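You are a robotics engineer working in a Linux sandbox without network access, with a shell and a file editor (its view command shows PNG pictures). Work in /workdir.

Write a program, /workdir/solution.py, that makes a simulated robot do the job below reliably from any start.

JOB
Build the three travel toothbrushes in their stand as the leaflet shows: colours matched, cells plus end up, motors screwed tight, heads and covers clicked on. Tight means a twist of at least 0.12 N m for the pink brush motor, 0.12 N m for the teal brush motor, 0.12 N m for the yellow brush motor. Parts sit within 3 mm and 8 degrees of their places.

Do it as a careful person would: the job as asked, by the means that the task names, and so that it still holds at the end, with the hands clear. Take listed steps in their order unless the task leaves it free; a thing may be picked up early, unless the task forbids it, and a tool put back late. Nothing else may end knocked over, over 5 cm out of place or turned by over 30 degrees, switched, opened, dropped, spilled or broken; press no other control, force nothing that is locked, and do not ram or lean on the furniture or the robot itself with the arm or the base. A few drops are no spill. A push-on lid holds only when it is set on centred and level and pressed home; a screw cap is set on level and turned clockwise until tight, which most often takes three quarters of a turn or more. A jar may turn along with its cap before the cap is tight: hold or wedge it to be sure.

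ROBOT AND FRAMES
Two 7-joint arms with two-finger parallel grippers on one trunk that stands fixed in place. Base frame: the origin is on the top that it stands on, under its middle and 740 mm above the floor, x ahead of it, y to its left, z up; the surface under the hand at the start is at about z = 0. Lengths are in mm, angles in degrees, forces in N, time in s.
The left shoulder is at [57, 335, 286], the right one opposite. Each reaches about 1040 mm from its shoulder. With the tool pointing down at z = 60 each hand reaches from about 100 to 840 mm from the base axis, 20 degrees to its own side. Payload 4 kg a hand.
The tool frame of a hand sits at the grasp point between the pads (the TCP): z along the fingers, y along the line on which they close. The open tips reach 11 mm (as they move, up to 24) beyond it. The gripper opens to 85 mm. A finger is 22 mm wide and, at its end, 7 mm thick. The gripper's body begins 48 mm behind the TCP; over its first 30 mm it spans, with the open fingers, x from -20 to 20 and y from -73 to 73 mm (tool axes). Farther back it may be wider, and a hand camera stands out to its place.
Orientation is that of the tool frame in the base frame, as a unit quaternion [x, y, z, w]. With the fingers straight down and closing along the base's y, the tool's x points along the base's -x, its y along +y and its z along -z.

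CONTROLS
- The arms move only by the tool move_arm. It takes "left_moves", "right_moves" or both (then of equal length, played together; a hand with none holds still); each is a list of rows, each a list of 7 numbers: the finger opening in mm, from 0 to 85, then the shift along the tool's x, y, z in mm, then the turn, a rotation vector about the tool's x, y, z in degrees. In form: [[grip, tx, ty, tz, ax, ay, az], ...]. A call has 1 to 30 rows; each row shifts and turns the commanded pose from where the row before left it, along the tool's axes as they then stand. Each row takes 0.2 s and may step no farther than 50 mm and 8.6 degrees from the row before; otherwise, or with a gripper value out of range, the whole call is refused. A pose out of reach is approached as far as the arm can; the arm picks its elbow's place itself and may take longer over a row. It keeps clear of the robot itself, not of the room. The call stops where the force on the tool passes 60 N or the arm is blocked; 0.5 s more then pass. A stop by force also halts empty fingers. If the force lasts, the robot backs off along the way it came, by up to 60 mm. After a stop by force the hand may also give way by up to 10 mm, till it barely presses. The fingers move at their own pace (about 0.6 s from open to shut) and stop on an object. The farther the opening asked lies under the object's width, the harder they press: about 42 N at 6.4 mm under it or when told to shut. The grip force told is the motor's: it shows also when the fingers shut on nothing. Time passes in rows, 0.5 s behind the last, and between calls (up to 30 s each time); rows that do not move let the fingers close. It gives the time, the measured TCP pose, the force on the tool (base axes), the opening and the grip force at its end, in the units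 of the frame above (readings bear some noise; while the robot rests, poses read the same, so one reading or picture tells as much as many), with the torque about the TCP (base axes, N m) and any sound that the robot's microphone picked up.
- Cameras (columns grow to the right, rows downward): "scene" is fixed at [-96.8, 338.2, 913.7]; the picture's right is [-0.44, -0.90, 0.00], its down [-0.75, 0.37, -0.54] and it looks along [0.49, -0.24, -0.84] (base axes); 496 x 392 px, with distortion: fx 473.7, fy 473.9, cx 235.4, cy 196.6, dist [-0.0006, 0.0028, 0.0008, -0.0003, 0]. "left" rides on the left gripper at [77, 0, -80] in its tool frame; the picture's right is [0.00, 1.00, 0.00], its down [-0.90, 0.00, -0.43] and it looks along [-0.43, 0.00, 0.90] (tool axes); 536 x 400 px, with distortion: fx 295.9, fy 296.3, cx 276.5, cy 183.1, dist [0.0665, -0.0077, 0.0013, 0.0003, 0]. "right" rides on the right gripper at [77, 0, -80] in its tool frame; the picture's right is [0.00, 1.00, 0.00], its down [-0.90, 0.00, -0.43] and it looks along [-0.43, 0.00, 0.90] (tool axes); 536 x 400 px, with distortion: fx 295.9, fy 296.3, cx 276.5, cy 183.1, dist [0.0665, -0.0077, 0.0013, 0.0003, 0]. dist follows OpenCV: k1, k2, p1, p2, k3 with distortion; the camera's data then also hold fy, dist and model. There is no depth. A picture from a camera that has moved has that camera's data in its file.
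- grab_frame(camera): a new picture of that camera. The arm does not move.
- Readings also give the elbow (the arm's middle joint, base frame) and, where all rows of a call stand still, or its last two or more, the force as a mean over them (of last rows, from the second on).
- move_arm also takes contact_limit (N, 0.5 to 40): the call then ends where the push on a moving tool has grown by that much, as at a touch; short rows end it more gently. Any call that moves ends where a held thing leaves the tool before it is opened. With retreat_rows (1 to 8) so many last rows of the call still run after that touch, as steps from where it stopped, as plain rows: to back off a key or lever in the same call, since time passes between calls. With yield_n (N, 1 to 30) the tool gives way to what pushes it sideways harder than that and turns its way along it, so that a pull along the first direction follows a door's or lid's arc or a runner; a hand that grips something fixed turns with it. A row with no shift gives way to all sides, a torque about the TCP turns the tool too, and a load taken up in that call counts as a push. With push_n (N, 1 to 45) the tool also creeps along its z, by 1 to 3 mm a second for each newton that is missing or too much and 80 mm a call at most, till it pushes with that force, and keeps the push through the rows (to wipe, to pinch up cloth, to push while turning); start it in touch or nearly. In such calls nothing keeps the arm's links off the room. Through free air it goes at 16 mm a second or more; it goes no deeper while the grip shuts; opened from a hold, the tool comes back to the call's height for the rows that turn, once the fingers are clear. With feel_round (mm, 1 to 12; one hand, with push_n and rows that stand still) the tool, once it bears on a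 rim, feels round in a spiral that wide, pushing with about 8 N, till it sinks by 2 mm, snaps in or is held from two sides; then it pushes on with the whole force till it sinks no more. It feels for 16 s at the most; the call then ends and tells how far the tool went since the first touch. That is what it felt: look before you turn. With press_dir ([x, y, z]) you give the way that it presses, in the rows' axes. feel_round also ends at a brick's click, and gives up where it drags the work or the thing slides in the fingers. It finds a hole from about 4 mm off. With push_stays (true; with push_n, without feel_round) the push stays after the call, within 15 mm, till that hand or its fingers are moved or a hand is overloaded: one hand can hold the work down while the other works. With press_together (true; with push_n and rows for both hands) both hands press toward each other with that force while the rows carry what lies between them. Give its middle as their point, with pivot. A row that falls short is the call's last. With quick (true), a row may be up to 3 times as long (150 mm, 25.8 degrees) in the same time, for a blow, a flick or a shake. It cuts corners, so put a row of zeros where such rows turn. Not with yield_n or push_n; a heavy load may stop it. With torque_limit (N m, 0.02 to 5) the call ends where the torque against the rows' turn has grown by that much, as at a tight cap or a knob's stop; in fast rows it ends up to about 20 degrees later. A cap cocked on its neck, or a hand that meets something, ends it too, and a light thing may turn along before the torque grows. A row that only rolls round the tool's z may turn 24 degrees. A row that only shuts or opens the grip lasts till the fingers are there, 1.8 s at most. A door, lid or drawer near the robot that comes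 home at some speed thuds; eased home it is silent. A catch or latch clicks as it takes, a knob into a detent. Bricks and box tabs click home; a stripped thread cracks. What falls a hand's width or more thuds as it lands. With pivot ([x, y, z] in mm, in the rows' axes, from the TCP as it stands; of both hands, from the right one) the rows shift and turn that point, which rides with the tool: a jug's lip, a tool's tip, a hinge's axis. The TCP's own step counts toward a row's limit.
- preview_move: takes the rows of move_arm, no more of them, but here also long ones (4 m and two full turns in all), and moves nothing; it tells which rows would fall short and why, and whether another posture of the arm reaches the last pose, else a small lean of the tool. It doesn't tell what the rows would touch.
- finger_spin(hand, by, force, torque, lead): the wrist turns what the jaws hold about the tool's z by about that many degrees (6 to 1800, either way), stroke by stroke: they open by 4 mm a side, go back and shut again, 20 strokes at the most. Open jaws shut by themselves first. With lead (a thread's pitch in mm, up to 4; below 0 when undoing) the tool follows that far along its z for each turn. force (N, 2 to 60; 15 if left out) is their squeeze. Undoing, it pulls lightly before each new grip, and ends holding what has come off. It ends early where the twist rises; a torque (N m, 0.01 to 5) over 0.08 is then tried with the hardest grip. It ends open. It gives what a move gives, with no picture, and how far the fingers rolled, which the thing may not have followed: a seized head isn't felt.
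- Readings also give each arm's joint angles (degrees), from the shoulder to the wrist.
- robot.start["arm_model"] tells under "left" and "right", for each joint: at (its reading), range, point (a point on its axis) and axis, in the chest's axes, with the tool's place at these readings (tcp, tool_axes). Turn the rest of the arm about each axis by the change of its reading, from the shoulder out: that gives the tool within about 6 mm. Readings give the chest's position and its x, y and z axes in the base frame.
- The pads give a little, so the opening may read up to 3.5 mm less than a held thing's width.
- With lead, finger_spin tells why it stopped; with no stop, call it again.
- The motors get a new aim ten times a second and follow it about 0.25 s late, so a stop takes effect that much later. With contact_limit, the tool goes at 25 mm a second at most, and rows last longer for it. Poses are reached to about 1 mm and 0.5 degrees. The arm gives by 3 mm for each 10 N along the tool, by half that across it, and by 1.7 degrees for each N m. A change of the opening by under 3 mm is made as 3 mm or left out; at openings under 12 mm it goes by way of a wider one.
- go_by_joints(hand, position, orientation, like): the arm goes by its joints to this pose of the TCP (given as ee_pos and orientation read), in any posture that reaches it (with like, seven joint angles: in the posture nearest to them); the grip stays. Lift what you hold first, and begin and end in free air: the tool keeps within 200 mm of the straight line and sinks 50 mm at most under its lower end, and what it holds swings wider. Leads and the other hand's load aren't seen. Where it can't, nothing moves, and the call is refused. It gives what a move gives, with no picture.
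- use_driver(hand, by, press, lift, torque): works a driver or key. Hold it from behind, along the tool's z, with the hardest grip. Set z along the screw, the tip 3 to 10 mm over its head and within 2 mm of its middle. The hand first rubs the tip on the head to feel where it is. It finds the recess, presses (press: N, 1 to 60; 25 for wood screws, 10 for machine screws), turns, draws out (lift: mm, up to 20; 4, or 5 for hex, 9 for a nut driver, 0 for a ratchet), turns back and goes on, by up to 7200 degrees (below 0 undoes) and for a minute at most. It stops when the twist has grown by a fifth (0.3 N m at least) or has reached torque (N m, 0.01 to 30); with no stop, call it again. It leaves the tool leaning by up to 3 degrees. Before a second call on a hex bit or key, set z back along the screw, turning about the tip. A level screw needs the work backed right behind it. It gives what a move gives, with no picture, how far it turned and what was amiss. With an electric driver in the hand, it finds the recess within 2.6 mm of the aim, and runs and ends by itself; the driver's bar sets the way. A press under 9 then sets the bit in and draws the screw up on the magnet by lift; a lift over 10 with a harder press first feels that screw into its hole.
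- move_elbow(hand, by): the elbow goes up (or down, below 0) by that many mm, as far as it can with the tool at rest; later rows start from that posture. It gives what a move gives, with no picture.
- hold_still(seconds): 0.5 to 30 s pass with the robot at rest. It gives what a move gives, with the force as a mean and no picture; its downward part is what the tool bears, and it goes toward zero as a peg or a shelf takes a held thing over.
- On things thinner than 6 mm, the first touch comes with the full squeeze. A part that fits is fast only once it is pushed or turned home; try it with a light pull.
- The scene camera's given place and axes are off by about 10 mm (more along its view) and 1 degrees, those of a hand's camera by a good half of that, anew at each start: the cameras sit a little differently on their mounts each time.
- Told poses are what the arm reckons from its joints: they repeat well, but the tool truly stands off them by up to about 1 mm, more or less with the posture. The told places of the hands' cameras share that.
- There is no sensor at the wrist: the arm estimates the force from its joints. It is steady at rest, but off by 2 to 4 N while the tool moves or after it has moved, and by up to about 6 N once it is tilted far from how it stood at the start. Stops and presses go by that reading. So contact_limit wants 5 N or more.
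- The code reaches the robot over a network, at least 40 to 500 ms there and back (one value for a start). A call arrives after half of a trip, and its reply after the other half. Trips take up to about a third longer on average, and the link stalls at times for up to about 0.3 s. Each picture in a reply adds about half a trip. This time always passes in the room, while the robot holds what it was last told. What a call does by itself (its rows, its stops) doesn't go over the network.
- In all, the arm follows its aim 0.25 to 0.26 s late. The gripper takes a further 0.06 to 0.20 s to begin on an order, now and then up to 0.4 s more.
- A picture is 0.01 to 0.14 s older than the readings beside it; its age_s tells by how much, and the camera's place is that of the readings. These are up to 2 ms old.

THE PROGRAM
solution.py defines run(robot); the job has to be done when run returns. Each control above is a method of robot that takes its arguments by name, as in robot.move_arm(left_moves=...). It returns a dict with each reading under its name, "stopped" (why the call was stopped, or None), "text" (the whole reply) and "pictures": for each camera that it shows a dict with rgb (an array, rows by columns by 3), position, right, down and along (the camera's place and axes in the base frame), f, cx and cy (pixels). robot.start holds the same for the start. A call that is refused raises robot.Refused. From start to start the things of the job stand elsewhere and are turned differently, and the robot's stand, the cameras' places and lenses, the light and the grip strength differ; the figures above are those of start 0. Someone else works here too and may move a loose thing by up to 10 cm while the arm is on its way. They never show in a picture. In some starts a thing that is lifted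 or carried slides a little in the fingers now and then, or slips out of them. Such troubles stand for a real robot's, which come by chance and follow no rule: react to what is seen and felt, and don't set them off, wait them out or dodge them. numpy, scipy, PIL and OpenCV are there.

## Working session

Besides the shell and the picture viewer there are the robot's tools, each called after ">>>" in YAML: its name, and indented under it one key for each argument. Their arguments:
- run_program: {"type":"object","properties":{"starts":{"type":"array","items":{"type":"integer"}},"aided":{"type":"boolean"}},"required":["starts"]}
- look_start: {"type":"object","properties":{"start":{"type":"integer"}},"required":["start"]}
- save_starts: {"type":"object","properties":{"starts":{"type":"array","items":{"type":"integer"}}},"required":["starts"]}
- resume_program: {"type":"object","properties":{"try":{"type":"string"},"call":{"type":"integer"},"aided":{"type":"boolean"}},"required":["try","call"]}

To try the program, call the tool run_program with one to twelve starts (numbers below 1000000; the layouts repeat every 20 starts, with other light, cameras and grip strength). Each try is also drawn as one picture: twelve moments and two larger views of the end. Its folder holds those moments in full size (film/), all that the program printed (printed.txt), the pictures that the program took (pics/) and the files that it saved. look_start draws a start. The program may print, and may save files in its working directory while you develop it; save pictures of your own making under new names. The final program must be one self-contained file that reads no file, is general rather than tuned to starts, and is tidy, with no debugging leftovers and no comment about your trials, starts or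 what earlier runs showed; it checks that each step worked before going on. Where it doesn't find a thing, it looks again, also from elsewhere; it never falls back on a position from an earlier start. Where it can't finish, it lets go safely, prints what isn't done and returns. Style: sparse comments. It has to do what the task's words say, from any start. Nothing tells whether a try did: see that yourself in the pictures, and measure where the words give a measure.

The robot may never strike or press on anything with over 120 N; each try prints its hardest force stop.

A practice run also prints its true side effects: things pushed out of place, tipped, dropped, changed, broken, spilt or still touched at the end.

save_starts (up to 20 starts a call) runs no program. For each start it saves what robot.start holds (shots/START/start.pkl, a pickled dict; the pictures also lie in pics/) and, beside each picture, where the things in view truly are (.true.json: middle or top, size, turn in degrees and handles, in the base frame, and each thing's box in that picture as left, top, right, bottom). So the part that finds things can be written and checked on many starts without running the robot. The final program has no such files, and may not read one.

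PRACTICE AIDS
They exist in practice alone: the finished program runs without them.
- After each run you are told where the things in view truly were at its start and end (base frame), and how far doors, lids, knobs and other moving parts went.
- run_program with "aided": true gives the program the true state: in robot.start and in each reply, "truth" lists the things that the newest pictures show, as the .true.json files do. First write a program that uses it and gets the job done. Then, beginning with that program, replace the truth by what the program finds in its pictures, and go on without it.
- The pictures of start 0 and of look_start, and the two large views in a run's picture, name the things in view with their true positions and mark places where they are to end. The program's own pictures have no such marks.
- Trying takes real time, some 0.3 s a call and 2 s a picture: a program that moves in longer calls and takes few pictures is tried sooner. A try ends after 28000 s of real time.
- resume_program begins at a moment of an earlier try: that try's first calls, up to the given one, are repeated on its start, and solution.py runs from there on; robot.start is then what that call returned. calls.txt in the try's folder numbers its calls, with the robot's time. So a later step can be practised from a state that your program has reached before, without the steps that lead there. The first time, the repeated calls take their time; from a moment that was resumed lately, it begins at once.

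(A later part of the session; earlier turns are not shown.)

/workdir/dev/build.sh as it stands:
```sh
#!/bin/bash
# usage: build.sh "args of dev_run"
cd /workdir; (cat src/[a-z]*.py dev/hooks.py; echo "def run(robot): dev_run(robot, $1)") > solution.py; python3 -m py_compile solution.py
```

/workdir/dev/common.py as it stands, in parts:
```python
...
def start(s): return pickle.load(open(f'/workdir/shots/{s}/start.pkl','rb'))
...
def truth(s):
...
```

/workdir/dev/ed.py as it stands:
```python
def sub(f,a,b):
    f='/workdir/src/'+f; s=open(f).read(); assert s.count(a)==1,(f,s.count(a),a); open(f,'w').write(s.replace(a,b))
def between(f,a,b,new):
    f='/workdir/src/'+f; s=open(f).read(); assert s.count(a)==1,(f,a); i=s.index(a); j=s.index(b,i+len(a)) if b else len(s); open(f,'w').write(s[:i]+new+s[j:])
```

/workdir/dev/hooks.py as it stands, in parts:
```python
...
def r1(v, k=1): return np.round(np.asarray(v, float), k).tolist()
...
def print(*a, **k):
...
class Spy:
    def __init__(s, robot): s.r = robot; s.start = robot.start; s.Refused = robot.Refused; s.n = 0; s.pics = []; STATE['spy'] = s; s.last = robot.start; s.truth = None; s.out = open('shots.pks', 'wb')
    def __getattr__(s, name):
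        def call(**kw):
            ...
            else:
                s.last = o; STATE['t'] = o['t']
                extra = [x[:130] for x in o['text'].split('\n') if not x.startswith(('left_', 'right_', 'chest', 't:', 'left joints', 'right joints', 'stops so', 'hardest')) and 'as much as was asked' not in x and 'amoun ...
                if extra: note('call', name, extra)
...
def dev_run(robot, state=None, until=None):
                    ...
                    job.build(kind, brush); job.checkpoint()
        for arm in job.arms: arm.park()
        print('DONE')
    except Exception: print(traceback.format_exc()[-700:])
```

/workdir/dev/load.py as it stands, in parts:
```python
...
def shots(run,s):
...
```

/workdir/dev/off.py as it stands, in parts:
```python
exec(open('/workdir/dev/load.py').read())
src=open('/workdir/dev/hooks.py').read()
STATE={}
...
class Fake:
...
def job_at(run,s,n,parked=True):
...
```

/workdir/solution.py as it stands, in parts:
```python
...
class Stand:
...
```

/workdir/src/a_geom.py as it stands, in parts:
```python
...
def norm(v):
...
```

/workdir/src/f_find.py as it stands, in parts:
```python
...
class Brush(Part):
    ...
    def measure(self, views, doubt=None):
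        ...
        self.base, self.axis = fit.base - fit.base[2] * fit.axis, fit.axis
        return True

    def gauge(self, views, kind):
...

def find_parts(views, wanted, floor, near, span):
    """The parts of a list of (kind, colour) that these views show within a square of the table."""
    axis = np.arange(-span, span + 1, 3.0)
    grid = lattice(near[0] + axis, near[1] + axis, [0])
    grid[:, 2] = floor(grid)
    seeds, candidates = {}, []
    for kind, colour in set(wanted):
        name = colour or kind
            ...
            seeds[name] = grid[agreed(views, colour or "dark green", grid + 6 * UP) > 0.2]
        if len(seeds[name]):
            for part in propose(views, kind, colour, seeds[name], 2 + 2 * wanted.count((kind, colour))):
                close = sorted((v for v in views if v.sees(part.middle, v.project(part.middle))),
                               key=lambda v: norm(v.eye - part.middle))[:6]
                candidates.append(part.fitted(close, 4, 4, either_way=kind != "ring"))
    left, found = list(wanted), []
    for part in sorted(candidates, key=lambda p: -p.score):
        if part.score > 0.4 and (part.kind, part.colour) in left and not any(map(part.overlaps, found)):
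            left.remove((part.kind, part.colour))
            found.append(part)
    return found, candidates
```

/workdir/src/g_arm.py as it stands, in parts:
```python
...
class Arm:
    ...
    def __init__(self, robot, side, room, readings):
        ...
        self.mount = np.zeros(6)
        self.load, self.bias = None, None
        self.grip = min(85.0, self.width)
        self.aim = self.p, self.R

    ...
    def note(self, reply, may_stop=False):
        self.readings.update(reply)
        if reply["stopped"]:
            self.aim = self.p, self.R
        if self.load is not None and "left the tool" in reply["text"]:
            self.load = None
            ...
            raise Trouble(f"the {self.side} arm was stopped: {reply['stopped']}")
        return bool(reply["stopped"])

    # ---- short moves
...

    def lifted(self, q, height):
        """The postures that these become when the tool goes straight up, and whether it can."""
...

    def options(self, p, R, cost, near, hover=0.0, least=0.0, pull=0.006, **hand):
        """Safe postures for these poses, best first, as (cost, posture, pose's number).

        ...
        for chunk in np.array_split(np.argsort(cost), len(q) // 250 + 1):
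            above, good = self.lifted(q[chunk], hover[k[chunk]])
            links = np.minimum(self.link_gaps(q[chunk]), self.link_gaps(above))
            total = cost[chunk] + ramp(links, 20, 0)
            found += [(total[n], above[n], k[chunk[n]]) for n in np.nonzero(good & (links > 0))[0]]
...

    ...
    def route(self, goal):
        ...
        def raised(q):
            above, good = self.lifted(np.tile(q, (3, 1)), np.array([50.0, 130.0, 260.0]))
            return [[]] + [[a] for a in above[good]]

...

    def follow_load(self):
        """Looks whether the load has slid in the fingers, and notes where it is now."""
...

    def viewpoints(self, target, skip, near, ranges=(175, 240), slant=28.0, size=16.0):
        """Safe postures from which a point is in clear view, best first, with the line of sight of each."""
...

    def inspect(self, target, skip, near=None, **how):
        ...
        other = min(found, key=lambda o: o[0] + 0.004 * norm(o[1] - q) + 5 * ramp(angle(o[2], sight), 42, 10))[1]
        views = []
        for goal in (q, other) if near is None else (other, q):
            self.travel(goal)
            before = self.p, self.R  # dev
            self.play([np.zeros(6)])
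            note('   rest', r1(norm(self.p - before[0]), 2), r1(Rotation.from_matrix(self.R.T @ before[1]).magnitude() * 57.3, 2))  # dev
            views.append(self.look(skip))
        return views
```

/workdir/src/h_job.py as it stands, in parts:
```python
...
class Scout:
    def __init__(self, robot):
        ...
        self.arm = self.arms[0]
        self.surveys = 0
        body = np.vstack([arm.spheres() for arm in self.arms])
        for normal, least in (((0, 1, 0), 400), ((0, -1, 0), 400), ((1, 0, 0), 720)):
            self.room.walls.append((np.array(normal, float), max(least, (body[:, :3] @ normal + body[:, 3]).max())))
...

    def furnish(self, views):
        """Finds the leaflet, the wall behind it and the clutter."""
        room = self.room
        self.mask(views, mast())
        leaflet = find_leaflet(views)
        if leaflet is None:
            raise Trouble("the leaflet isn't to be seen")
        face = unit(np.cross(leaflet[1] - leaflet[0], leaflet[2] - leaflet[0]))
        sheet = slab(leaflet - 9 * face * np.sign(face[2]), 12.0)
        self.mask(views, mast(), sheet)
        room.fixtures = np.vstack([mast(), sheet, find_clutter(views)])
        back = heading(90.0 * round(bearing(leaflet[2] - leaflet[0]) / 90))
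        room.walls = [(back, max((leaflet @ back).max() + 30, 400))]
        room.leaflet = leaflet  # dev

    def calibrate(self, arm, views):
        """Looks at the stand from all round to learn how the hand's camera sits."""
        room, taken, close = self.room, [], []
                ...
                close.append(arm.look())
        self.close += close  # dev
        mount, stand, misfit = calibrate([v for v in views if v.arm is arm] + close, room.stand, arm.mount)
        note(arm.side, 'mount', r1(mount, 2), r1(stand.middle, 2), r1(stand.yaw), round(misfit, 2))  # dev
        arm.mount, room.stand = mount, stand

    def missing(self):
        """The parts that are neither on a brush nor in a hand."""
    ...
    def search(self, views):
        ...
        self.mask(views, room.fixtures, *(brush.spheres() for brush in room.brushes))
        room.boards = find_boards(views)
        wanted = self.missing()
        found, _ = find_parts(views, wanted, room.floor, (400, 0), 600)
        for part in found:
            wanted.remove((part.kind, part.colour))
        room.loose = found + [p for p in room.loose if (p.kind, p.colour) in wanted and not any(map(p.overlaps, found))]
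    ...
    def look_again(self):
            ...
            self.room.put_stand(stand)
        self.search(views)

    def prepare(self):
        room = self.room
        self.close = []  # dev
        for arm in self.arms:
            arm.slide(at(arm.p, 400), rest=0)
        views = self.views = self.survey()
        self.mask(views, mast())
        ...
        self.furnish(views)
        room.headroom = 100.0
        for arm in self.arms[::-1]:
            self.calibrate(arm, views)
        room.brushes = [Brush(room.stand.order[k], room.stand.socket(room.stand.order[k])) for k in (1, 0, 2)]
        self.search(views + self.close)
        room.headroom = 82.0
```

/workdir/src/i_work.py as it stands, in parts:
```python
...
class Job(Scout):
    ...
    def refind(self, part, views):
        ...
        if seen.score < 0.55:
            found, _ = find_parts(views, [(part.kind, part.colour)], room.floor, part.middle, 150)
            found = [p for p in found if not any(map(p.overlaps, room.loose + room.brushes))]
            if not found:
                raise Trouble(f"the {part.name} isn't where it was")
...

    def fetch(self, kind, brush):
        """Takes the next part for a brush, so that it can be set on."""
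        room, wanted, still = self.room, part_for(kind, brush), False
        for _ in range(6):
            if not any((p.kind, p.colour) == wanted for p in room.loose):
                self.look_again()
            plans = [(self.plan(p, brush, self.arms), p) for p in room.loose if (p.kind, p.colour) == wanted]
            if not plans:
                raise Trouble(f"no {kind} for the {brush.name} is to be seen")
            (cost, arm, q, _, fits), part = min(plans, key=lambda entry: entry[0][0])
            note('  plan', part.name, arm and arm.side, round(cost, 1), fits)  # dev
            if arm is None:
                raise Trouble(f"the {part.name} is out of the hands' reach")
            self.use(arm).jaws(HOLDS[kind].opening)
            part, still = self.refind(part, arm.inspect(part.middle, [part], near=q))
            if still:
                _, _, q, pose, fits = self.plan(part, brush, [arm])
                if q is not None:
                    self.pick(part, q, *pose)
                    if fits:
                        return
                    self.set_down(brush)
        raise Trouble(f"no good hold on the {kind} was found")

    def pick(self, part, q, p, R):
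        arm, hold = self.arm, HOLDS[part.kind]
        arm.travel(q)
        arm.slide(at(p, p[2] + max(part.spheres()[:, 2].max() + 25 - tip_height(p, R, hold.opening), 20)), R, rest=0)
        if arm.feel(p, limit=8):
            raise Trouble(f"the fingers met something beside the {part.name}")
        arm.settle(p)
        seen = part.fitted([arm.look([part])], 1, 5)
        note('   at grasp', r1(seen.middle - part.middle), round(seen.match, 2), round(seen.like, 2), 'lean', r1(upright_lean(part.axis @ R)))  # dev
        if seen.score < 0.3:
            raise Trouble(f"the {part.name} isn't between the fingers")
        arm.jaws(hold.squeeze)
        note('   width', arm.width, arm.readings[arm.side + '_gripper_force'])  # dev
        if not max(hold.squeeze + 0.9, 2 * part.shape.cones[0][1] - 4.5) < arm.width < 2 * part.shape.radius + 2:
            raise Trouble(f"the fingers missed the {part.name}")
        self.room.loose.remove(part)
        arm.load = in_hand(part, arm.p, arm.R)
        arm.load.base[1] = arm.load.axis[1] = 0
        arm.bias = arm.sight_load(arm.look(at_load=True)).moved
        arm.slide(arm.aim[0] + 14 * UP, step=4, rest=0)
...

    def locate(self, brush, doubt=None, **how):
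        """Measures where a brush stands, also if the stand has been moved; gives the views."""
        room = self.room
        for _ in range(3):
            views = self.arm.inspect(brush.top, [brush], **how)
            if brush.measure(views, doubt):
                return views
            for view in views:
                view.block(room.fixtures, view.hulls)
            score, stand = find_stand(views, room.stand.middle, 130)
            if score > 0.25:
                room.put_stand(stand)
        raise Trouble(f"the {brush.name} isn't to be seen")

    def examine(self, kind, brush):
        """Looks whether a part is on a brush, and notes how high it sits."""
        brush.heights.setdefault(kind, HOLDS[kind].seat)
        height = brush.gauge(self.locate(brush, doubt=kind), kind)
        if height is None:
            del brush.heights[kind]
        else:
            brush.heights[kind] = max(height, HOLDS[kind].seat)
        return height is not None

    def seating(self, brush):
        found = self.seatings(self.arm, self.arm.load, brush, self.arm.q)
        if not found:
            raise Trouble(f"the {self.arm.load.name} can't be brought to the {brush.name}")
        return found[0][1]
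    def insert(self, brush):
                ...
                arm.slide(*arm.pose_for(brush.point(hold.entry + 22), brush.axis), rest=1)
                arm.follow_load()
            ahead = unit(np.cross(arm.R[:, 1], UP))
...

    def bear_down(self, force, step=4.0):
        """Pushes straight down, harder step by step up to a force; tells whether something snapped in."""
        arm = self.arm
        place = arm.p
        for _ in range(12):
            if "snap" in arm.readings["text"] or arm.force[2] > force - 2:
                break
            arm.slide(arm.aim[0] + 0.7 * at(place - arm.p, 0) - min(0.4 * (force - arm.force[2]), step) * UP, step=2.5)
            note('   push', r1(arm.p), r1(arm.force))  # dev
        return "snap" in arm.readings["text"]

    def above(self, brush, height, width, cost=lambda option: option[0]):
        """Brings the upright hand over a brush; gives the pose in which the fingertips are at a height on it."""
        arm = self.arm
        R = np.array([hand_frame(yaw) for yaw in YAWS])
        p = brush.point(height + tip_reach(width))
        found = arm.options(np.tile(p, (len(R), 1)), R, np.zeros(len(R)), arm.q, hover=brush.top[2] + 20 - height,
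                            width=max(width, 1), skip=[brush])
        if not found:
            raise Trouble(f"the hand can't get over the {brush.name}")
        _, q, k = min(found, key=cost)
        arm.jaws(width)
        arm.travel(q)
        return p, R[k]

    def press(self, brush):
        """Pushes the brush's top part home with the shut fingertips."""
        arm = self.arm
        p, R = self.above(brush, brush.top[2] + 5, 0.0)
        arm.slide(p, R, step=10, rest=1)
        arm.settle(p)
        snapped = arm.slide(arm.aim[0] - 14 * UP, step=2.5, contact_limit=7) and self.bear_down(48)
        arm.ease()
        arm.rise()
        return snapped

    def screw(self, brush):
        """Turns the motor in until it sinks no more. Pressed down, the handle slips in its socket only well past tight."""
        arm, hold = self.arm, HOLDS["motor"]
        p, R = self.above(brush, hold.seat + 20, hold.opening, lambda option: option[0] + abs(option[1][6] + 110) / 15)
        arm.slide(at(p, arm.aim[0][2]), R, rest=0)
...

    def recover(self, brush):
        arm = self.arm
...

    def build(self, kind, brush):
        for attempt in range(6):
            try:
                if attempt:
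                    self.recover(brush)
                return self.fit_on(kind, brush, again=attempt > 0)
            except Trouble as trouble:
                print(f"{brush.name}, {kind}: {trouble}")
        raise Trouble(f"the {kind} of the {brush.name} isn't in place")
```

View /workdir/view/a.png

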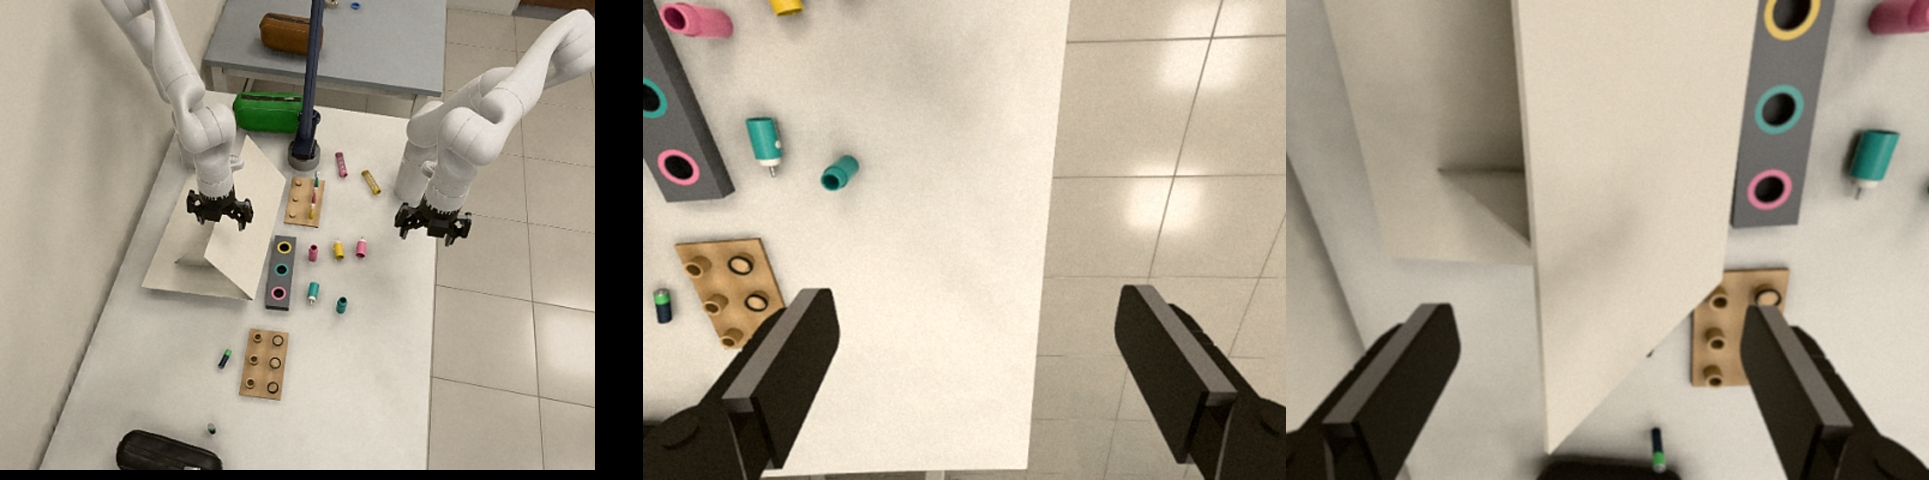

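```bash
cd /workdir && cat > /tmp/e3.py <<'EOF'
exec(open('/workdir/dev/ed.py').read())
# ---- finding
between('f_find.py','def find_parts(','''    axis = np.arange(-span, span + 1, 3.0)
    grid = lattice(near[0] + axis, near[1] + axis, [0])''','''def find_parts(views, wanted, room, near, span, known=()):
    """The parts of a list of (kind, colour) that these views show within a square of the table.

    Parts that are known from before are preferred where they still fit.
    """
''')
sub('f_find.py','''    grid[:, 2] = floor(grid)
    seeds, candidates = {}, []
''','''    grid[:, 2] = room.floor(grid)
    seeds, guesses = {}, list(known)
''')
between('f_find.py','''        if len(seeds[name]):
            for part in propose''',None,'''        if len(seeds[name]):
            guesses += propose(views, kind, colour, seeds[name], 3 + 2 * wanted.count((kind, colour)))
    candidates = []
    for guess in guesses:
        close = sorted((v for v in views if v.sees(guess.middle, v.project(guess.middle))),
                       key=lambda v: norm(v.eye - guess.middle))[:6]
        if close and all(norm((guess.middle - brush.base)[:2]) > 24 for brush in room.brushes):
            reach = np.clip(1700 / norm(close[len(close) // 2].eye - guess.middle), 4, 9)
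            part = guess.fitted(close, 4, reach, either_way=guess.kind != "ring")
            candidates.append((part.score + 0.1 * (guess in known), part))
    left, found = list(wanted), []
    for _, part in sorted(candidates, key=lambda entry: -entry[0]):
        if part.score > 0.4 and (part.kind, part.colour) in left and not any(map(part.overlaps, found)):
            left.remove((part.kind, part.colour))
            found.append(part)
    room.candidates = [c[1] for c in candidates]  # dev
    return found
''')
sub('h_job.py','''        room.boards = find_boards(views)
        wanted = self.missing()
        found, _ = find_parts(views, wanted, room.floor, (400, 0), 600)
''','''        boards = find_boards(views)
        room.boards = boards + [old for old in room.boards if all(norm(old.middle - new.middle) > 130 for new in boards)]
        wanted = self.missing()
        found = find_parts(views, wanted, room, (400, 0), 600, known=room.loose)
''')
between('h_job.py','''        views = self.views = self.survey()''','''        room.headroom = 100.0''','''        views = []
        while not self.furnish(views):
            if self.surveys > 2:
                raise Trouble("the stand or the leaflet isn't to be seen")
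            views += self.survey()
''')
between('h_job.py','''    def furnish(self, views):''','''        face = unit(''','''    def furnish(self, views):
        """Finds the stand, the leaflet, the wall behind it and the clutter; tells whether it could."""
        room = self.room
        self.mask(views, mast())
        score, room.stand = max((find_stand([view], (380, 0), 380) for view in views),
                                key=lambda found: found[0], default=(0, None))
        if score < 0.25:
            return False
        for arm in self.arms:
            arm.mount = calibrate([v for v in views if v.arm is arm], room.stand, arm.mount)[0]
        self.mask(views, mast())
        leaflet = find_leaflet(views)
        note('furnish', round(score, 2), leaflet is not None and r1(leaflet, 0))  # dev
        if leaflet is None:
            return False
''')
sub('h_job.py','''        room.leaflet = leaflet  # dev
''','''        return True
''')
sub('h_job.py','''        self.close += close  # dev
''','')
sub('h_job.py','''        arm.mount, room.stand = mount, stand
''','''        arm.mount, room.stand = mount, stand
        return close
''')
sub('h_job.py','''        self.close = []  # dev
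''','')
sub('h_job.py','''            self.calibrate(arm, views)
''','''            views += self.calibrate(arm, views)
''')
sub('h_job.py','self.search(views + self.close)','self.search(views)')
sub('h_job.py','''to learn how the hand's camera sits."""''','''to learn how the hand's camera sits; gives these views."""''')
# ---- arm
sub('g_arm.py','''        self.load, self.bias = None, None
''','''        self.load, self.sighted = None, None
        self.snapped = False
''')
sub('g_arm.py','''        if reply["stopped"]:
            self.aim = self.p, self.R
''','''        self.snapped |= "snap" in reply["text"]
        short = "out of reach" in reply["text"]
        if reply["stopped"] or short:
            self.aim = self.p, self.R
''')
sub('g_arm.py','''        return bool(reply["stopped"])
''','''        if short:
            raise Trouble(f"the {self.side} arm fell short")
        return bool(reply["stopped"])
''')
between('g_arm.py','''    def lifted(self, q, height):''','''    def options(''','''    def shifted(self, q, shift):
        """The postures that these become when the tool goes straight by a shift, and whether it can."""
        _, _, p, R = self.chain.forward(q)
        for share in np.linspace(0, 1, int(np.max(norm(shift)) / 50) + 2)[1:]:
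            q, good = self.chain.follow(q, p + share * shift, R, rounds=2)
        return q, good & (self.chain.slack(q) > 3) & (q[:, 5] > 8)

''')
sub('g_arm.py','self.lifted(q[chunk], hover[k[chunk]])','self.shifted(q[chunk], np.outer(hover[k[chunk]], UP))')
sub('g_arm.py','self.lifted(np.tile(q, (3, 1)), np.array([50.0, 130.0, 260.0]))','self.shifted(np.tile(q, (3, 1)), np.outer([50, 130, 260], UP))')
sub('g_arm.py','total = cost[chunk] + ramp(links, 20, 0)','total = cost[chunk] + 2 * ramp(links, 45, 0) ** 2')
between('g_arm.py','''    def follow_load(self):''','''    def viewpoints(''','''    def check_load(self):
        """Looks whether the load still sits in the fingers as it was taken."""
        fit, before = self.sight_load(self.look(at_load=True)), self.sighted
        slid = fit.moved - before.moved
        sight = unit(self.load.middle - CAMERA)
        note('   load', r1(slid), 'across', r1(norm(np.cross(slid[:3], sight))), 'match', round(before.match, 2), round(fit.match, 2), fit.count, 'width', self.width)  # dev
        if norm(np.cross(slid[:3], sight)) > 3 or norm(slid[:3]) > 9 or abs(slid[4]) > 8 or fit.match < 0.4 * before.match:
            middle = self.load.middle + slid[:3]
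            self.load.axis = turn((0, 1, 0), slid[4]) @ self.load.axis
            self.load.base = middle - self.load.shape.middle * self.load.axis
            raise Trouble(f"the {self.load.name} has slid in the fingers")

''')
sub('g_arm.py','''            before = self.p, self.R  # dev
''','')
between('g_arm.py','''            note('   rest',''','''            views.append(self.look(skip))''','')
# ---- work
sub('i_work.py','''            found, _ = find_parts(views, [(part.kind, part.colour)], room.floor, part.middle, 150)
            found = [p for p in found if not any(map(p.overlaps, room.loose + room.brushes))]
''','''            found = find_parts(views, [(part.kind, part.colour)] * 3, room, part.middle, 150)
            found = [p for p in found if not any(map(p.overlaps, room.loose))]
''')
between('i_work.py','''    def fetch(self, kind, brush):''','''    def pick(''','''    def fetch(self, kind, brush):
        """Takes the next part for a brush, so that it can be set on."""
        room, wanted = self.room, part_for(kind, brush)
        for _ in range(7):
            if not any((p.kind, p.colour) == wanted for p in room.loose):
                self.look_again()
            plans = [(self.plan(p, brush, self.arms), p) for p in room.loose if (p.kind, p.colour) == wanted]
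            if not plans:
                raise Trouble(f"no {kind} for the {brush.name} is to be seen")
            (cost, taker, q, _, fits), part = min(plans, key=lambda entry: entry[0][0])
            note('  plan', part.name, taker and taker.side, round(cost, 1), fits)  # dev
            arm = self.use(taker or min(self.arms, key=lambda a: abs(norm(a.chain.shoulder - part.middle) - 550)))
            arm.jaws(HOLDS[kind].opening)
            part, still = self.refind(part, arm.inspect(part.middle, [part], near=q))
            if not still:
                continue
            _, _, q, pose, fits = self.plan(part, brush, [arm])
            if q is not None:
                self.pick(part, q, *pose)
                if fits:
                    return
                self.set_down(brush)
            elif self.plan(part, brush, self.arms)[1] is None:
                self.shove(part, brush)
        raise Trouble(f"no good hold on the {kind} was found")

    def shoves(self, part, brush):
        """Ways to push a lying part lengthwise to where it can be taken: (arm, posture, pose, push, the part there)."""
        room = self.room
        floor, body = room.floor(part.middle[None])[0], part.spheres()
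        things = room.spheres(self.arm, [part])

        def squeeze(shift):
            return min((cdist(body[:, :3] + shift, things[:, :3]) - body[:, 3:] - things[:, 3]).min(), 0)

        for far, way in itertools.product(range(25, 176, 25), (1, -1)):
            ahead = way * unit(at(part.axis, 0))
            there = part.moved((far - 10) * ahead, np.eye(3))
            if min(squeeze(s * ahead) for s in range(5, far + 1, 5)) < squeeze(0) - 4:
                continue
            room.loose[room.loose.index(part)] = there
            free = self.plan(there, brush, self.arms)[1] is not None
            room.loose[room.loose.index(there)] = part
            end = part.base + (way < 0) * part.shape.length * part.axis
            R = np.array([hand_frame(bearing(ahead) + yaw, lean) for yaw in YAWS[::6] for lean in (-15, 0, 15)])
            p = at(end - 17 * ahead, floor + 7) - tip_reach(0) * R[:, :, 2]
            push = (far + 8) * ahead
            for arm in self.arms if free else ():
                for _, q, k in arm.options(p, R, abs(R[:, 2, 0]), arm.q, hover=room.headroom + 15, width=1)[:20]:
                    path = np.linspace(p[k], p[k] + push, 12)
                    after, good = arm.shifted(q[None], push - (room.headroom + 15) * UP)
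                    if (good[0] and arm.link_gaps(after)[0] > 0
                            and arm.hand_gaps(path, np.tile(R[k], (12, 1, 1)), 1, [part])[0].min() > 0):
                        yield arm, q, (p[k], R[k]), push, there

    def shove(self, part, brush):
        """Pushes a part out from beside whatever keeps the fingers from it."""
        for arm, q, (p, R), push, there in self.shoves(part, brush) if part.lying else ():
            note('   shove', arm.side, r1(p), r1(push))  # dev
            self.use(arm).jaws(0.0)
            arm.travel(q)
            arm.slide(p + 35 * UP, R, rest=0)
            if arm.feel(p, limit=8):
                raise Trouble(f"the fingers met something beside the {part.name}")
            arm.feel(p + push, limit=10)
            self.room.loose[self.room.loose.index(part)] = there
            arm.slide(arm.aim[0] - 4 * unit(push), rest=0)
            return arm.rise()
        raise Trouble(f"the {part.name} is out of the hands' reach")

''')
sub('i_work.py','arm.bias = arm.sight_load(arm.look(at_load=True)).moved','arm.sighted = arm.sight_load(arm.look(at_load=True))')
sub('i_work.py','arm.follow_load()','arm.check_load()')
between('i_work.py','''    def locate(self, brush''','''    def seating(self''','''    def locate(self, brush, doubt=None, **how):
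        """Measures where a brush stands, also if the stand has been moved; gives the views."""
        room, side_on = self.room, doubt not in (None, "cell")
        if side_on:
            how = dict(ranges=(190, 250), slant=48)
        for _ in range(3):
            views = self.arm.inspect((brush.top + brush.point(DECK)) / 2 if side_on else brush.top, [brush], **how)
            if brush.measure(views, doubt):
                return views
            for view in views:
                view.block(room.fixtures, view.hulls)
            score, stand = find_stand(views, room.stand.middle, 130)
            if score > 0.25:
                room.put_stand(stand)
        raise Trouble(f"the {brush.name} isn't to be seen")

    def examine(self, kind, brush):
        """Looks whether a part is on a brush, and notes how high it sits."""
        brush.heights.setdefault(kind, HOLDS[kind].seat)
        height = brush.gauge(self.locate(brush, doubt=kind), kind)
        self.truth(None, brush)  # dev
        if height is None:
            del brush.heights[kind]
        else:
            brush.heights[kind] = max(height, HOLDS[kind].seat)
        return height is not None

''')
between('i_work.py','''    def bear_down(self''','''    def recover(''','''    def bear_down(self, force, step=4.0):
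        """Pushes straight down, harder step by step, up to a force or until something snaps in."""
        arm = self.arm
        place = arm.p
        for _ in range(12):
            if arm.snapped or arm.force[2] > force - 2:
                break
            arm.slide(arm.aim[0] + 0.7 * at(place - arm.p, 0) - min(0.4 * (force - arm.force[2]), step) * UP, step=2.5)
            note('   push', r1(arm.p), r1(arm.force))  # dev

    def above(self, brush, height, width, wrist=None):
        """Brings the upright hand over a brush; gives the pose in which the fingertips are at a height on it."""
        arm = self.arm
        R = np.array([hand_frame(yaw) for yaw in YAWS])
        p = brush.point(height + tip_reach(width))
        found = arm.options(np.tile(p, (len(R), 1)), R, np.zeros(len(R)), arm.q, hover=brush.top[2] + 20 - height,
                            pull=0.006 if wrist is None else 0, width=max(width, 1), skip=[brush])
        if not found:
            raise Trouble(f"the hand can't get over the {brush.name}")
        _, q, k = min(found, key=lambda option: option[0] + (wrist is not None and abs(option[1][6] - wrist) / 15))
        arm.jaws(width)
        arm.travel(q)
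        return p, R[k]

    def press(self, brush):
        """Pushes the brush's top part home with the shut fingertips."""
        arm = self.arm
        p, R = self.above(brush, brush.top[2] + 6, 0.0)
        arm.slide(p, R, step=10, rest=1)
        arm.settle(p)
        if arm.slide(arm.aim[0] - 15 * UP, step=2.5, contact_limit=7):
            self.bear_down(48)
        arm.ease()
        arm.rise()

    def screw(self, brush):
        """Turns the motor a full turn further than its thread is long.

        The hand presses down meanwhile, so that the handle slips in its socket only well past tight.
        The elbow swings with each stroke, so this is left to the arm that has more room.
        """
        hold, (normal, _) = HOLDS["motor"], self.room.walls[0]
        arm = self.use(min(self.arms, key=lambda a: a.chain.shoulder @ normal + 50 * (a is not self.arm)))
        p, R = self.above(brush, hold.seat + 20, hold.opening, wrist=-70 * arm.chain.signs[6])
        arm.slide(at(p, arm.aim[0][2]), R, rest=0)
        if arm.feel(p, limit=8):
            raise Trouble("the fingers met something beside the motor")
        stroke = np.array([[0, 0, 0, 0, 0, 18.0]] * 10)
        arm.snapped = False
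        for count in range(6):
            if count:
                arm.play(-stroke)
            arm.settle(p)
            arm.jaws(hold.squeeze)
            if not 22 < arm.width < 28:
                raise Trouble("the fingers missed the motor")
            self.bear_down(20, step=8)
            height = arm.p[2]  # dev
            q = arm.q  # dev
            arm.play(np.vstack([stroke, np.zeros(6)]))
            note('   stroke', r1(q, 0), r1(arm.q, 0), 'links', r1(arm.link_gaps(np.array([q, arm.q]))), 'sunk', r1(height - arm.p[2], 2), r1(arm.force), r1(arm.moment[2], 2))  # dev
            arm.ease()
            arm.jaws(hold.opening)
        arm.rise()

    def fit_on(self, kind, brush, again):
        """One part onto one brush, made fast and checked."""
        hold, fast = HOLDS[kind], kind in STEPS[:3]
        if not (again and self.examine(kind, brush)):
            self.fetch(kind, brush)
            self.arm.snapped = False
            self.insert(brush)
            if kind == "head":
                self.bear_down(48)
            fast |= kind != "motor" and self.arm.snapped
            self.arm.ease()
            self.let_go()
            self.examine(kind, brush)
        for attempt in range(4):
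            if kind not in brush.heights:
                raise Trouble("it isn't on the brush")
            if brush.heights[kind] < hold.seat + 2.6 and (fast or attempt > 1):
                brush.heights[kind] = hold.seat
                return
            if kind == "motor":
                self.screw(brush)
            else:
                self.arm.snapped = False
                self.press(brush)
            fast |= kind == "motor" or self.arm.snapped
            self.examine(kind, brush)
        raise Trouble("it doesn't go home")

''')
between('i_work.py','''    def build(self''',None,'''    def build(self, kind, brush):
        for attempt in range(6):
            try:
                if attempt:
                    self.recover(brush)
                return self.fit_on(kind, brush, again=attempt > 0)
            except self.mishaps as trouble:
                print(f"{brush.name}, {kind}: {trouble}")
                note(traceback.format_exc() if not isinstance(trouble, Trouble) else '')  # dev
        raise Trouble(f"the {kind} of the {brush.name} isn't in place")

    def withdraw(self):
        """Puts down what is still held and takes both hands out of the way."""
        for arm in sorted(self.arms, key=lambda a: a is not self.arm):
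            try:
                if arm is self.arm and self.room.brushes:
                    self.recover(self.room.brushes[0])
                arm.park()
            except self.mishaps as trouble:
                print(f"The {arm.side} arm stays where it is: {trouble}")


def run(robot):
    job, done = Job(robot), []
    try:
        job.prepare()
        job.checkpoint()  # dev
        for kind, brush in itertools.product(STEPS, job.room.brushes):
            job.build(kind, brush)
            done.append((kind, brush.colour))
        print("All three toothbrushes are built.")
    except job.mishaps as trouble:
        left = [f"{colour} {kind}" for kind, colour in itertools.product(STEPS, COLOURS) if (kind, colour) not in done]
        print(f"Stopped, as {trouble}. Not done: {', '.join(left)}.")
    job.withdraw()
''')
sub('h_job.py','''        self.surveys = 0
''','''        self.surveys = 0
        self.mishaps = (Trouble, robot.Refused, ValueError)
''')
EOF
python3 /tmp/e3.py && python3 - <<'EOF'
s=open('/workdir/dev/hooks.py').read()
s=s.replace("""                s.last = o; STATE['t'] = o['t']
""","""                keep = lambda r: {k: v for k, v in r.items() if k.startswith(('left_', 'right_', 'stopped')) or k == 't'}
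                pickle.dump((s.n, name, kw, keep(s.last), keep(o), STATE.get('step')), s.moves); s.moves.flush()
                s.last = o; STATE['t'] = o['t']
""").replace("s.out = open('shots.pks', 'wb')","s.out = open('shots.pks', 'wb'); s.moves = open('moves.pks', 'wb')")
s=s.replace("""        for arm in job.arms: arm.park()
        print('DONE')
    except Exception: print(traceback.format_exc()[-700:])""","""        print('DONE')
    except Exception: print(traceback.format_exc()[-700:])
    job.withdraw()
    import resource; note('memory', resource.getrusage(resource.RUSAGE_SELF).ru_maxrss // 1024)""")
open('/workdir/dev/hooks.py','w').write(s)
EOF
dev/build.sh "" && cat > /tmp/t6.py <<'EOF'
exec(open('/workdir/dev/off.py').read())
job=job_at('023',3,592); r=job.room
part=[p for p in r.loose if p.name=='pink motor'][0]; t=time.time()
for arm,q,pose,push,there in job.shoves(part,r.brushes[1]):
    print(arm.side,r1(q),r1(pose[0]),r1(push),r1(there.middle),time.time()-t); break
P=[p for p in shots('023',0) if 1160<p['n']<1172 and p['stack'][1]=='fetch']
job=job_at('023',0,1119); r=job.room
V=[view(p) for p in P]
print([(r1(p.middle),r1(p.axis,2),round(p.match,2),round(p.like,2)) for p in find_parts(V,[('cover','pink')]*3,r,(441,238),150)])
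EOF
python3 /tmp/t6.py
```

```text
[([462.9, 171.8, 12.2], [0.32, 0.95, -0.02], 0.76, 0.78)]
```

```bash
cd /workdir && cat > /tmp/t6.py <<'EOF'
exec(open('/workdir/dev/off.py').read())
job=job_at('023',3,592); room=job.room; brush=room.brushes[1]
part=[p for p in room.loose if p.name=='pink motor'][0]; t=time.time()
body=part.spheres(); things=room.spheres(job.arm,[part])
def squeeze(shift): return min((cdist(body[:, :3] + shift, things[:, :3]) - body[:, 3:] - things[:, 3]).min(), 0)
print(r1(part.base),r1(part.axis,2))
for way in (1,-1):
    ahead=way*unit(at(part.axis,0)); print(way,[round(squeeze(s*ahead),1) for s in range(0,100,10)])
    end = part.base + (way < 0) * part.shape.length * part.axis
    R = np.array([hand_frame(bearing(ahead) + yaw, lean) for yaw in YAWS[::6] for lean in (-15, 0, 15)])
    p = at(end - 17 * ahead, 7) - tip_reach(0) * R[:, :, 2]
    print(r1(job.arm.hand_gaps(p,R,1)[0]))
    for far in (25,50,75,100):
        there = part.moved((far - 10) * ahead, np.eye(3)); room.loose[room.loose.index(part)] = there
        print('  ',far,job.plan(there, brush, job.arms)[0]); room.loose[room.loose.index(there)] = part
EOF
python3 /tmp/t6.py
```

```text
[600.8, -78.5, 13.8] [-0.24, -0.97, 0.01]
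1 [np.float64(-0.6), 0, 0, 0, 0, 0, 0, 0, 0, 0]
[-1.7, -1.0, -11.3, -11.6, -6.3, -11.0, -11.3, -1.0, -1.7, -11.0, -6.3, -11.6]
   25 4.894526777148728
   50 3.363895230783602
   75 3.9528520793601816
   100 21.188619607063387
-1 [np.float64(-0.6), np.float64(-0.4), np.float64(-0.6), np.float64(-2.3), np.float64(-7.0), np.float64(-6.9), np.float64(-6.9), np.float64(-7.2), np.float64(-6.8), np.float64(-7.1)]
[2.6, 5.2, 6.6, 7.7, 7.7, 7.7, 6.6, 5.2, -2.6, 7.7, 7.7, 7.7]
   25 inf
   50 inf
   75 inf
   100 inf
```

```bash
cd /workdir && cat > /tmp/e4.py <<'EOF'
exec(open('/workdir/dev/ed.py').read())
sub('i_work.py','''for yaw in YAWS[::6] for lean in (-15, 0, 15)])
            p = at(end - 17 * ahead, floor + 7) - tip_reach(0) * R[:, :, 2]
''','''for yaw in YAWS[::6] for lean in range(-30, 46, 15)])
            p = end - 17 * ahead - tip_reach(0) * R[:, :, 2]
            p[:, 2] += floor + 3 - tip_height(p, R, 0)
''')
sub('i_work.py','''arm.options(p, R, abs(R[:, 2, 0]), arm.q, hover=room.headroom + 15, width=1)[:20]''','''arm.options(p, R, 3 * abs(R[:, 2, 0]), arm.q, hover=room.headroom + 15, width=1)[:20]''')
EOF
python3 /tmp/e4.py; cat > /tmp/t6.py <<'EOF'
exec(open('/workdir/dev/off.py').read())
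job=job_at('023',3,592); r=job.room
part=[p for p in r.loose if p.name=='pink motor'][0]; t=time.time()
for arm,q,pose,push,there in job.shoves(part,r.brushes[1]):
    print(arm.side,r1(q),r1(pose[0]),r1(pose[1][:,2],2),r1(push),r1(there.middle),time.time()-t); break
# parts lying along the stand
st=r.stand
for kind in ('cell','motor','cover','head','handle'):
  for off in (-60,0,70):
    for side in (1,-1):
        sh=SHAPES[kind]; ax=heading(st.yaw); rad=max(max(c[1],c[3]) for c in sh.cones[:1])
        mid=at(st.middle+off*ax+side*(30+rad)*np.cross(UP,ax),rad)
        p=Part(kind,None if kind=='cell' else 'pink',mid-sh.middle*ax,ax); keep=r.loose; r.loose=[o for o in keep if not o.overlaps(p)]+[p]; t=time.time()
        c=job.plan(p,r.brushes[1],job.arms)[0]
        g=next(job.shoves(p,r.brushes[1]),None) if c==np.inf else None
        print(kind,off,side,round(c,1),g and (g[0].side,r1(g[3])),round(time.time()-t,1)); r.loose=keep
EOF
python3 /tmp/t6.py
```

```text
cell -60 1 inf None 0.5
cell -60 -1 inf None 1.7
cell 0 1 inf None 0.4
cell 0 -1 inf None 1.1
cell 70 1 inf None 0.9
cell 70 -1 inf None 0.9
motor -60 1 inf None 0.2
motor -60 -1 inf ('left', [-83.0, -0.5, -0.0]) 0.3
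motor 0 1 inf ('left', [133.0, 0.8, 0.0]) 0.6
motor 0 -1 inf ('left', [133.0, 0.8, 0.0]) 0.4
motor 70 1 inf ('left', [83.0, 0.5, 0.0]) 0.3
motor 70 -1 inf ('left', [83.0, 0.5, 0.0]) 0.3
cover -60 1 inf ('left', [183.0, 1.1, 0.0]) 0.5
cover -60 -1 inf ('left', [-83.0, -0.5, -0.0]) 0.2
cover 0 1 inf ('left', [158.0, 1.0, 0.0]) 0.3
cover 0 -1 inf ('left', [133.0, 0.8, 0.0]) 0.3
cover 70 1 inf ('left', [58.0, 0.4, 0.0]) 0.3
cover 70 -1 inf ('left', [58.0, 0.4, 0.0]) 0.2
head -60 1 inf None 0.2
head -60 -1 inf None 1.7
head 0 1 inf None 0.5
head 0 -1 inf None 1.0
head 70 1 inf None 0.5
head 70 -1 inf None 0.7
handle -60 1 inf None 0.2
handle -60 -1 inf ('left', [-83.0, -0.5, -0.0]) 0.2
handle 0 1 inf ('left', [133.0, 0.8, 0.0]) 0.4
handle 0 -1 inf ('left', [133.0, 0.8, 0.0]) 0.4
handle 70 1 inf ('left', [83.0, 0.5, 0.0]) 0.2
handle 70 -1 inf ('left', [83.0, 0.5, 0.0]) 0.2
```

```bash
cd /workdir && cat > /tmp/t7.py <<'EOF'
exec(open('/workdir/dev/off.py').read())
job=job_at('023',3,592); room=job.room; brush=room.brushes[1]
part=[p for p in room.loose if p.name=='pink motor'][0]; ahead=unit(at(part.axis,0)); end=part.base; floor=0
R = np.array([hand_frame(bearing(ahead) + yaw, lean) for yaw in YAWS[::6] for lean in range(-30, 46, 15)])
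for back in (17,14):
  for side in (-6,0,6):
    p = end - back * ahead - tip_reach(0) * R[:, :, 2]+side*np.cross(UP,ahead)
    p[:, 2] += floor + 3 - tip_height(p, R, 0)
    print(back,side,np.round(job.arm.hand_gaps(p,R,1)[0]).astype(int).tolist())
print([(b.middle,r1(b.pegs)) for b in room.boards][1])
EOF
python3 /tmp/t7.py
```

```text
17 -6 [-6, -2, -2, -12, -12, -12, -12, -12, -11, -11, -11, -9, -12, -12, -2, -2, -6, -10, -11, -11, -11, -12, -12, -11]
17 0 [-6, -2, -2, -12, -12, -12, -11, -12, -7, -11, -11, -11, -12, -12, -2, -2, -6, -10, -11, -11, -7, -12, -11, -12]
17 6 [-6, -2, -2, -12, -12, -12, -11, -11, -6, -12, -11, -11, -12, -12, -2, -2, -6, -10, -11, -12, -6, -11, -11, -12]
14 -6 [-8, -5, -2, -12, -12, -12, -12, -12, -11, -11, -11, -8, -12, -12, -2, -5, -8, -11, -11, -11, -11, -12, -12, -11]
14 0 [-8, -5, -2, -12, -12, -12, -11, -12, -7, -11, -11, -10, -12, -12, -2, -5, -8, -11, -11, -11, -7, -12, -11, -12]
14 6 [-8, -5, -2, -12, -12, -12, -11, -11, -6, -12, -11, -11, -12, -12, -2, -5, -8, -11, -11, -12, -6, -11, -11, -12]
(array([6.44016968e+02, 2.82287598e-04, 0.00000000e+00]), [[586.5, -27.0, 0.0], [585.6, 25.0, 0.0], [644.5, -26.0, 0.0], [643.6, 26.0, 0.0], [702.4, -25.0, 0.0], [701.6, 27.0, 0.0]])
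```

```bash
cd /workdir && cat > /tmp/e5.py <<'EOF'
exec(open('/workdir/dev/ed.py').read())
between('i_work.py','''    def fetch(self, kind, brush):''','''    def shove(self''','''    def fetch(self, kind, brush):
        """Takes the next part for a brush, so that it can be set on."""
        room, wanted, in_way = self.room, part_for(kind, brush), []
        for _ in range(8):
            if not any((p.kind, p.colour) == wanted for p in room.loose):
                self.look_again()
            choice, in_way = in_way or [p for p in room.loose if (p.kind, p.colour) == wanted], []
            if not choice:
                raise Trouble(f"no {kind} for the {brush.name} is to be seen")
            (cost, taker, q, _, fits), part = min(((self.plan(p, brush, self.arms), p) for p in choice), key=lambda e: e[0][0])
            note('  plan', part.name, taker and taker.side, round(cost, 1), fits)  # dev
            arm = self.use(taker or min(self.arms, key=lambda a: abs(norm(a.chain.shoulder - part.middle) - 550)))
            arm.jaws(HOLDS[part.kind].opening)
            part, still = self.refind(part, arm.inspect(part.middle, [part], near=q))
            if not still:
                continue
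            _, _, q, pose, fits = self.plan(part, brush, [arm])
            if q is not None:
                self.pick(part, q, *pose)
                if fits and (part.kind, part.colour) == wanted:
                    return
                self.set_down(brush)
            elif not self.within_reach(part, brush, room.loose):
                in_way = self.blockers(part, brush)
                if not in_way:
                    self.shove(part, brush)
        raise Trouble(f"no good hold on the {kind} was found")

    def within_reach(self, part, brush, loose):
        """Whether a part could be taken if these were the loose parts."""
        loose, self.room.loose = self.room.loose, loose
        arm = self.plan(part, brush, self.arms)[1]
        self.room.loose = loose
        return arm is not None

    def blockers(self, part, brush):
        """The neighbours that can be moved away and so would free a part."""
        loose = self.room.loose
        return [other for other in loose if 0 < norm(other.middle - part.middle) < 100
                and (other.lying or other.kind in STEPS[:2]) and self.within_reach(other, brush, loose)
                and self.within_reach(part, brush, [p for p in loose if p is not other])]

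    def shoves(self, part, brush):
        """Ways to push a lying part lengthwise to where it can be taken: (arm, posture, pose, push, the part there)."""
        room, body = self.room, part.spheres()
        things, others = room.spheres(self.arm, [part]), [p for p in room.loose if p is not part]

        def squeeze(shift):
            return min((cdist(body[:, :3] + shift, things[:, :3]) - body[:, 3:] - things[:, 3]).min(), 0)

        for far, way in itertools.product(range(30, 181, 25), (1, -1)):
            ahead = way * unit(at(part.axis, 0))
            there, push = part.moved((far - 10) * ahead, np.eye(3)), (far + 8) * ahead
            if (min(squeeze(s * ahead) for s in range(5, far + 1, 5)) < squeeze(0) - 4
                    or not self.within_reach(there, brush, others)):
                continue
            yaws, leans, sides = lattice(YAWS[::6], range(-30, 46, 15), (0, -6, 6)).T
            R = np.array([hand_frame(bearing(ahead) + yaw, lean) for yaw, lean in zip(yaws, leans)])
            end = part.base + (way < 0) * part.shape.length * part.axis
            p = end - 17 * ahead + np.outer(sides, np.cross(UP, ahead)) - tip_reach(0) * R[:, :, 2]
            p[:, 2] += max(part.middle[2] - 3.5, 3) - tip_height(p, R, 0)
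            for arm in self.arms:
                clear = np.array([arm.hand_gaps(p + s * push, R, 1, [part])[0] for s in np.linspace(0, 1, 12)]).min(0) > 0
                cost = abs(leans) / 20 + abs(sides) / 3 + 100 * ~clear
                for _, q, k in arm.options(p, R, cost, arm.q, hover=room.headroom + 15, width=1)[:20]:
                    after, good = arm.shifted(q[None], push - (room.headroom + 15) * UP)
                    if clear[k] and good[0] and arm.link_gaps(after)[0] > 0:
                        yield arm, q, (p[k], R[k]), push, there

''')
EOF
python3 /tmp/e5.py; sed -i 's/^for arm,q,pose/print([b.name for b in job.blockers(part,r.brushes[1])])\nfor arm,q,pose/' /tmp/t6.py; python3 /tmp/t6.py | awk '{printf "%s | ",$0} NR<3{print ""}'
```

```text
['pink cover'] | 
cell -60 1 inf ('left', [188.0, 1.2, 0.0]) 0.7 | 
cell -60 -1 inf ('left', [-88.0, -0.6, -0.0]) 0.4 | cell 0 1 inf ('left', [138.0, 0.9, 0.0]) 0.4 | cell 0 -1 inf ('left', [138.0, 0.9, 0.0]) 0.5 | cell 70 1 inf ('left', [88.0, 0.6, 0.0]) 0.4 | cell 70 -1 inf ('left', [63.0, 0.4, 0.0]) 0.3 | motor -60 1 inf None 0.2 | motor -60 -1 inf ('left', [-88.0, -0.6, -0.0]) 0.4 | motor 0 1 inf ('left', [138.0, 0.9, 0.0]) 0.6 | motor 0 -1 inf ('left', [138.0, 0.9, 0.0]) 0.5 | motor 70 1 inf ('left', [63.0, 0.4, 0.0]) 0.5 | motor 70 -1 inf ('left', [63.0, 0.4, 0.0]) 0.3 | cover -60 1 inf ('left', [188.0, 1.2, 0.0]) 0.7 | cover -60 -1 inf ('left', [-88.0, -0.6, -0.0]) 0.4 | cover 0 1 inf ('left', [138.0, 0.9, 0.0]) 0.4 | cover 0 -1 inf ('left', [138.0, 0.9, 0.0]) 0.5 | cover 70 1 inf ('left', [88.0, 0.6, 0.0]) 0.4 | cover 70 -1 inf ('left', [63.0, 0.4, 0.0]) 0.3 | head -60 1 inf None 0.2 | head -60 -1 inf ('left', [-88.0, -0.6, -0.0]) 0.4 | head 0 1 inf ('left', [138.0, 0.9, 0.0]) 0.4 | head 0 -1 inf ('left',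 [138.0, 0.9, 0.0]) 0.4 | head 70 1 inf ('left', [88.0, 0.6, 0.0]) 0.4 | head 70 -1 inf ('left', [88.0, 0.6, 0.0]) 0.4 | handle -60 1 inf None 0.2 | handle -60 -1 inf ('left', [-88.0, -0.6, -0.0]) 0.4 | handle 0 1 inf ('left', [138.0, 0.9, 0.0]) 0.5 | handle 0 -1 inf ('left', [138.0, 0.9, 0.0]) 0.4 | handle 70 1 inf ('left', [63.0, 0.4, 0.0]) 0.4 | handle 70 -1 inf ('left', [63.0, 0.4, 0.0]) 0.3 | 
```

```bash
cd /workdir && dev/build.sh "" && (python3 -m pyflakes solution.py 2>&1 | head -20; python3 -m pylint --version 2>&1 | head -1) ; cat > /tmp/t8.py <<'EOF'
exec(open('/workdir/dev/off.py').read())
import resource
# replay of the first survey through the new search
for s in (6,8,1):
    P=[p for p in shots('023',s) if p['step'] is None]
    job=Job(Fake(dict(start(s)))); V=[]
    for p in P:
        v=view(p,np.zeros(6)); v.arm=[a for a in job.arms if a.side==p['side']][0]
        job.arms[0].readings.update(p['read']); v.robot=np.vstack([v.arm.column]+[a.spheres() for a in job.arms if a is not v.arm]); v.stack=p['stack']; V.append(v)
    t=time.time(); S=[v for v in V if v.stack[0]=='survey']; print(s,job.furnish(S),len(S),len(V))
    room=job.room
    for arm in job.arms: arm.mount,room.stand,e=calibrate([v for v in V if v.arm is arm],room.stand,arm.mount)
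    room.brushes = [Brush(room.stand.order[k], room.stand.socket(room.stand.order[k])) for k in (1, 0, 2)]
    job.search(V); T={(t['name'],tuple(t['centre'])):t for p in P for t in p['truth']}.values()
    print(len(room.loose),[(p.name,round(p.score,2),round(min(norm(p.base+p.axis*p.shape.length/2-t['centre']) for t in T if p.kind in t['name'] and (p.colour or '') in t['name']) if any(p.kind in t['name'] and (p.colour or '') in t['name'] for t in T) else -1)) for p in room.loose],round(time.time()-t),resource.getrusage(0).ru_maxrss//1024)
EOF
python3 /tmp/t8.py
```

```text
python3.13: No module named pyflakes
python3.13: No module named pylint
6 True 14 26
18 [('yellow handle', np.float64(0.96), 1), ('pink motor', np.float64(0.94), 0), ('yellow motor', np.float64(0.93), -1), ('pink handle', np.float64(0.92), 0), ('teal handle', np.float64(0.89), 1), ('pink cover', np.float64(0.89), 1), ('teal motor', np.float64(0.86), 1), ('cell', np.float64(0.85), 1), ('ring', np.float64(0.83), 1), ('ring', np.float64(0.82), 1), ('yellow head', np.float64(0.8), -1), ('ring', np.float64(0.8), 1), ('cell', np.float64(0.78), 1), ('cell', np.float64(0.78), 1), ('yellow cover', np.float64(0.76), -1), ('pink head', np.float64(0.67), 1), ('teal cover', np.float64(0.66), 2), ('teal head', np.float64(0.64), 1)] 18 717
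8 True 14 26
18 [('yellow handle', np.float64(0.91), 1), ('yellow motor', np.float64(0.91), -1), ('cell', np.float64(0.87), 1), ('pink handle', np.float64(0.85), 1), ('cell', np.float64(0.84), 2), ('cell', np.float64(0.84), 2), ('pink motor', np.float64(0.82), 1), ('teal motor', np.float64(0.81), 1), ('pink cover', np.float64(0.81), 1), ('teal handle', np.float64(0.79), 1), ('ring', np.float64(0.79), 2), ('pink head', np.float64(0.77), 2), ('ring', np.float64(0.76), 1), ('yellow head', np.float64(0.76), -1), ('ring', np.float64(0.74), 2), ('teal cover', np.float64(0.66), 1), ('teal head', np.float64(0.63), 1), ('yellow cover', np.float64(0.56), -1)] 20 728
1 True 14 26
18 [('pink handle', np.float64(0.88), 1), ('pink motor', np.float64(0.87), 1), ('teal handle', np.float64(0.87), 0), ('yellow handle', np.float64(0.85), 1), ('pink cover', np.float64(0.84), 1), ('cell', np.float64(0.82), 0), ('yellow motor', np.float64(0.8), -1), ('cell', np.float64(0.79), 1), ('yellow head', np.float64(0.77), -1), ('teal head', np.float64(0.76), 2), ('ring', np.float64(0.76), 2), ('teal motor', np.float64(0.75), 2), ('cell', np.float64(0.75), 1), ('pink head', np.float64(0.74), 2), ('teal cover', np.float64(0.73), 2), ('ring', np.float64(0.73), 1), ('yellow cover', np.float64(0.72), -1), ('ring', np.float64(0.71), 2)] 18 739
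```

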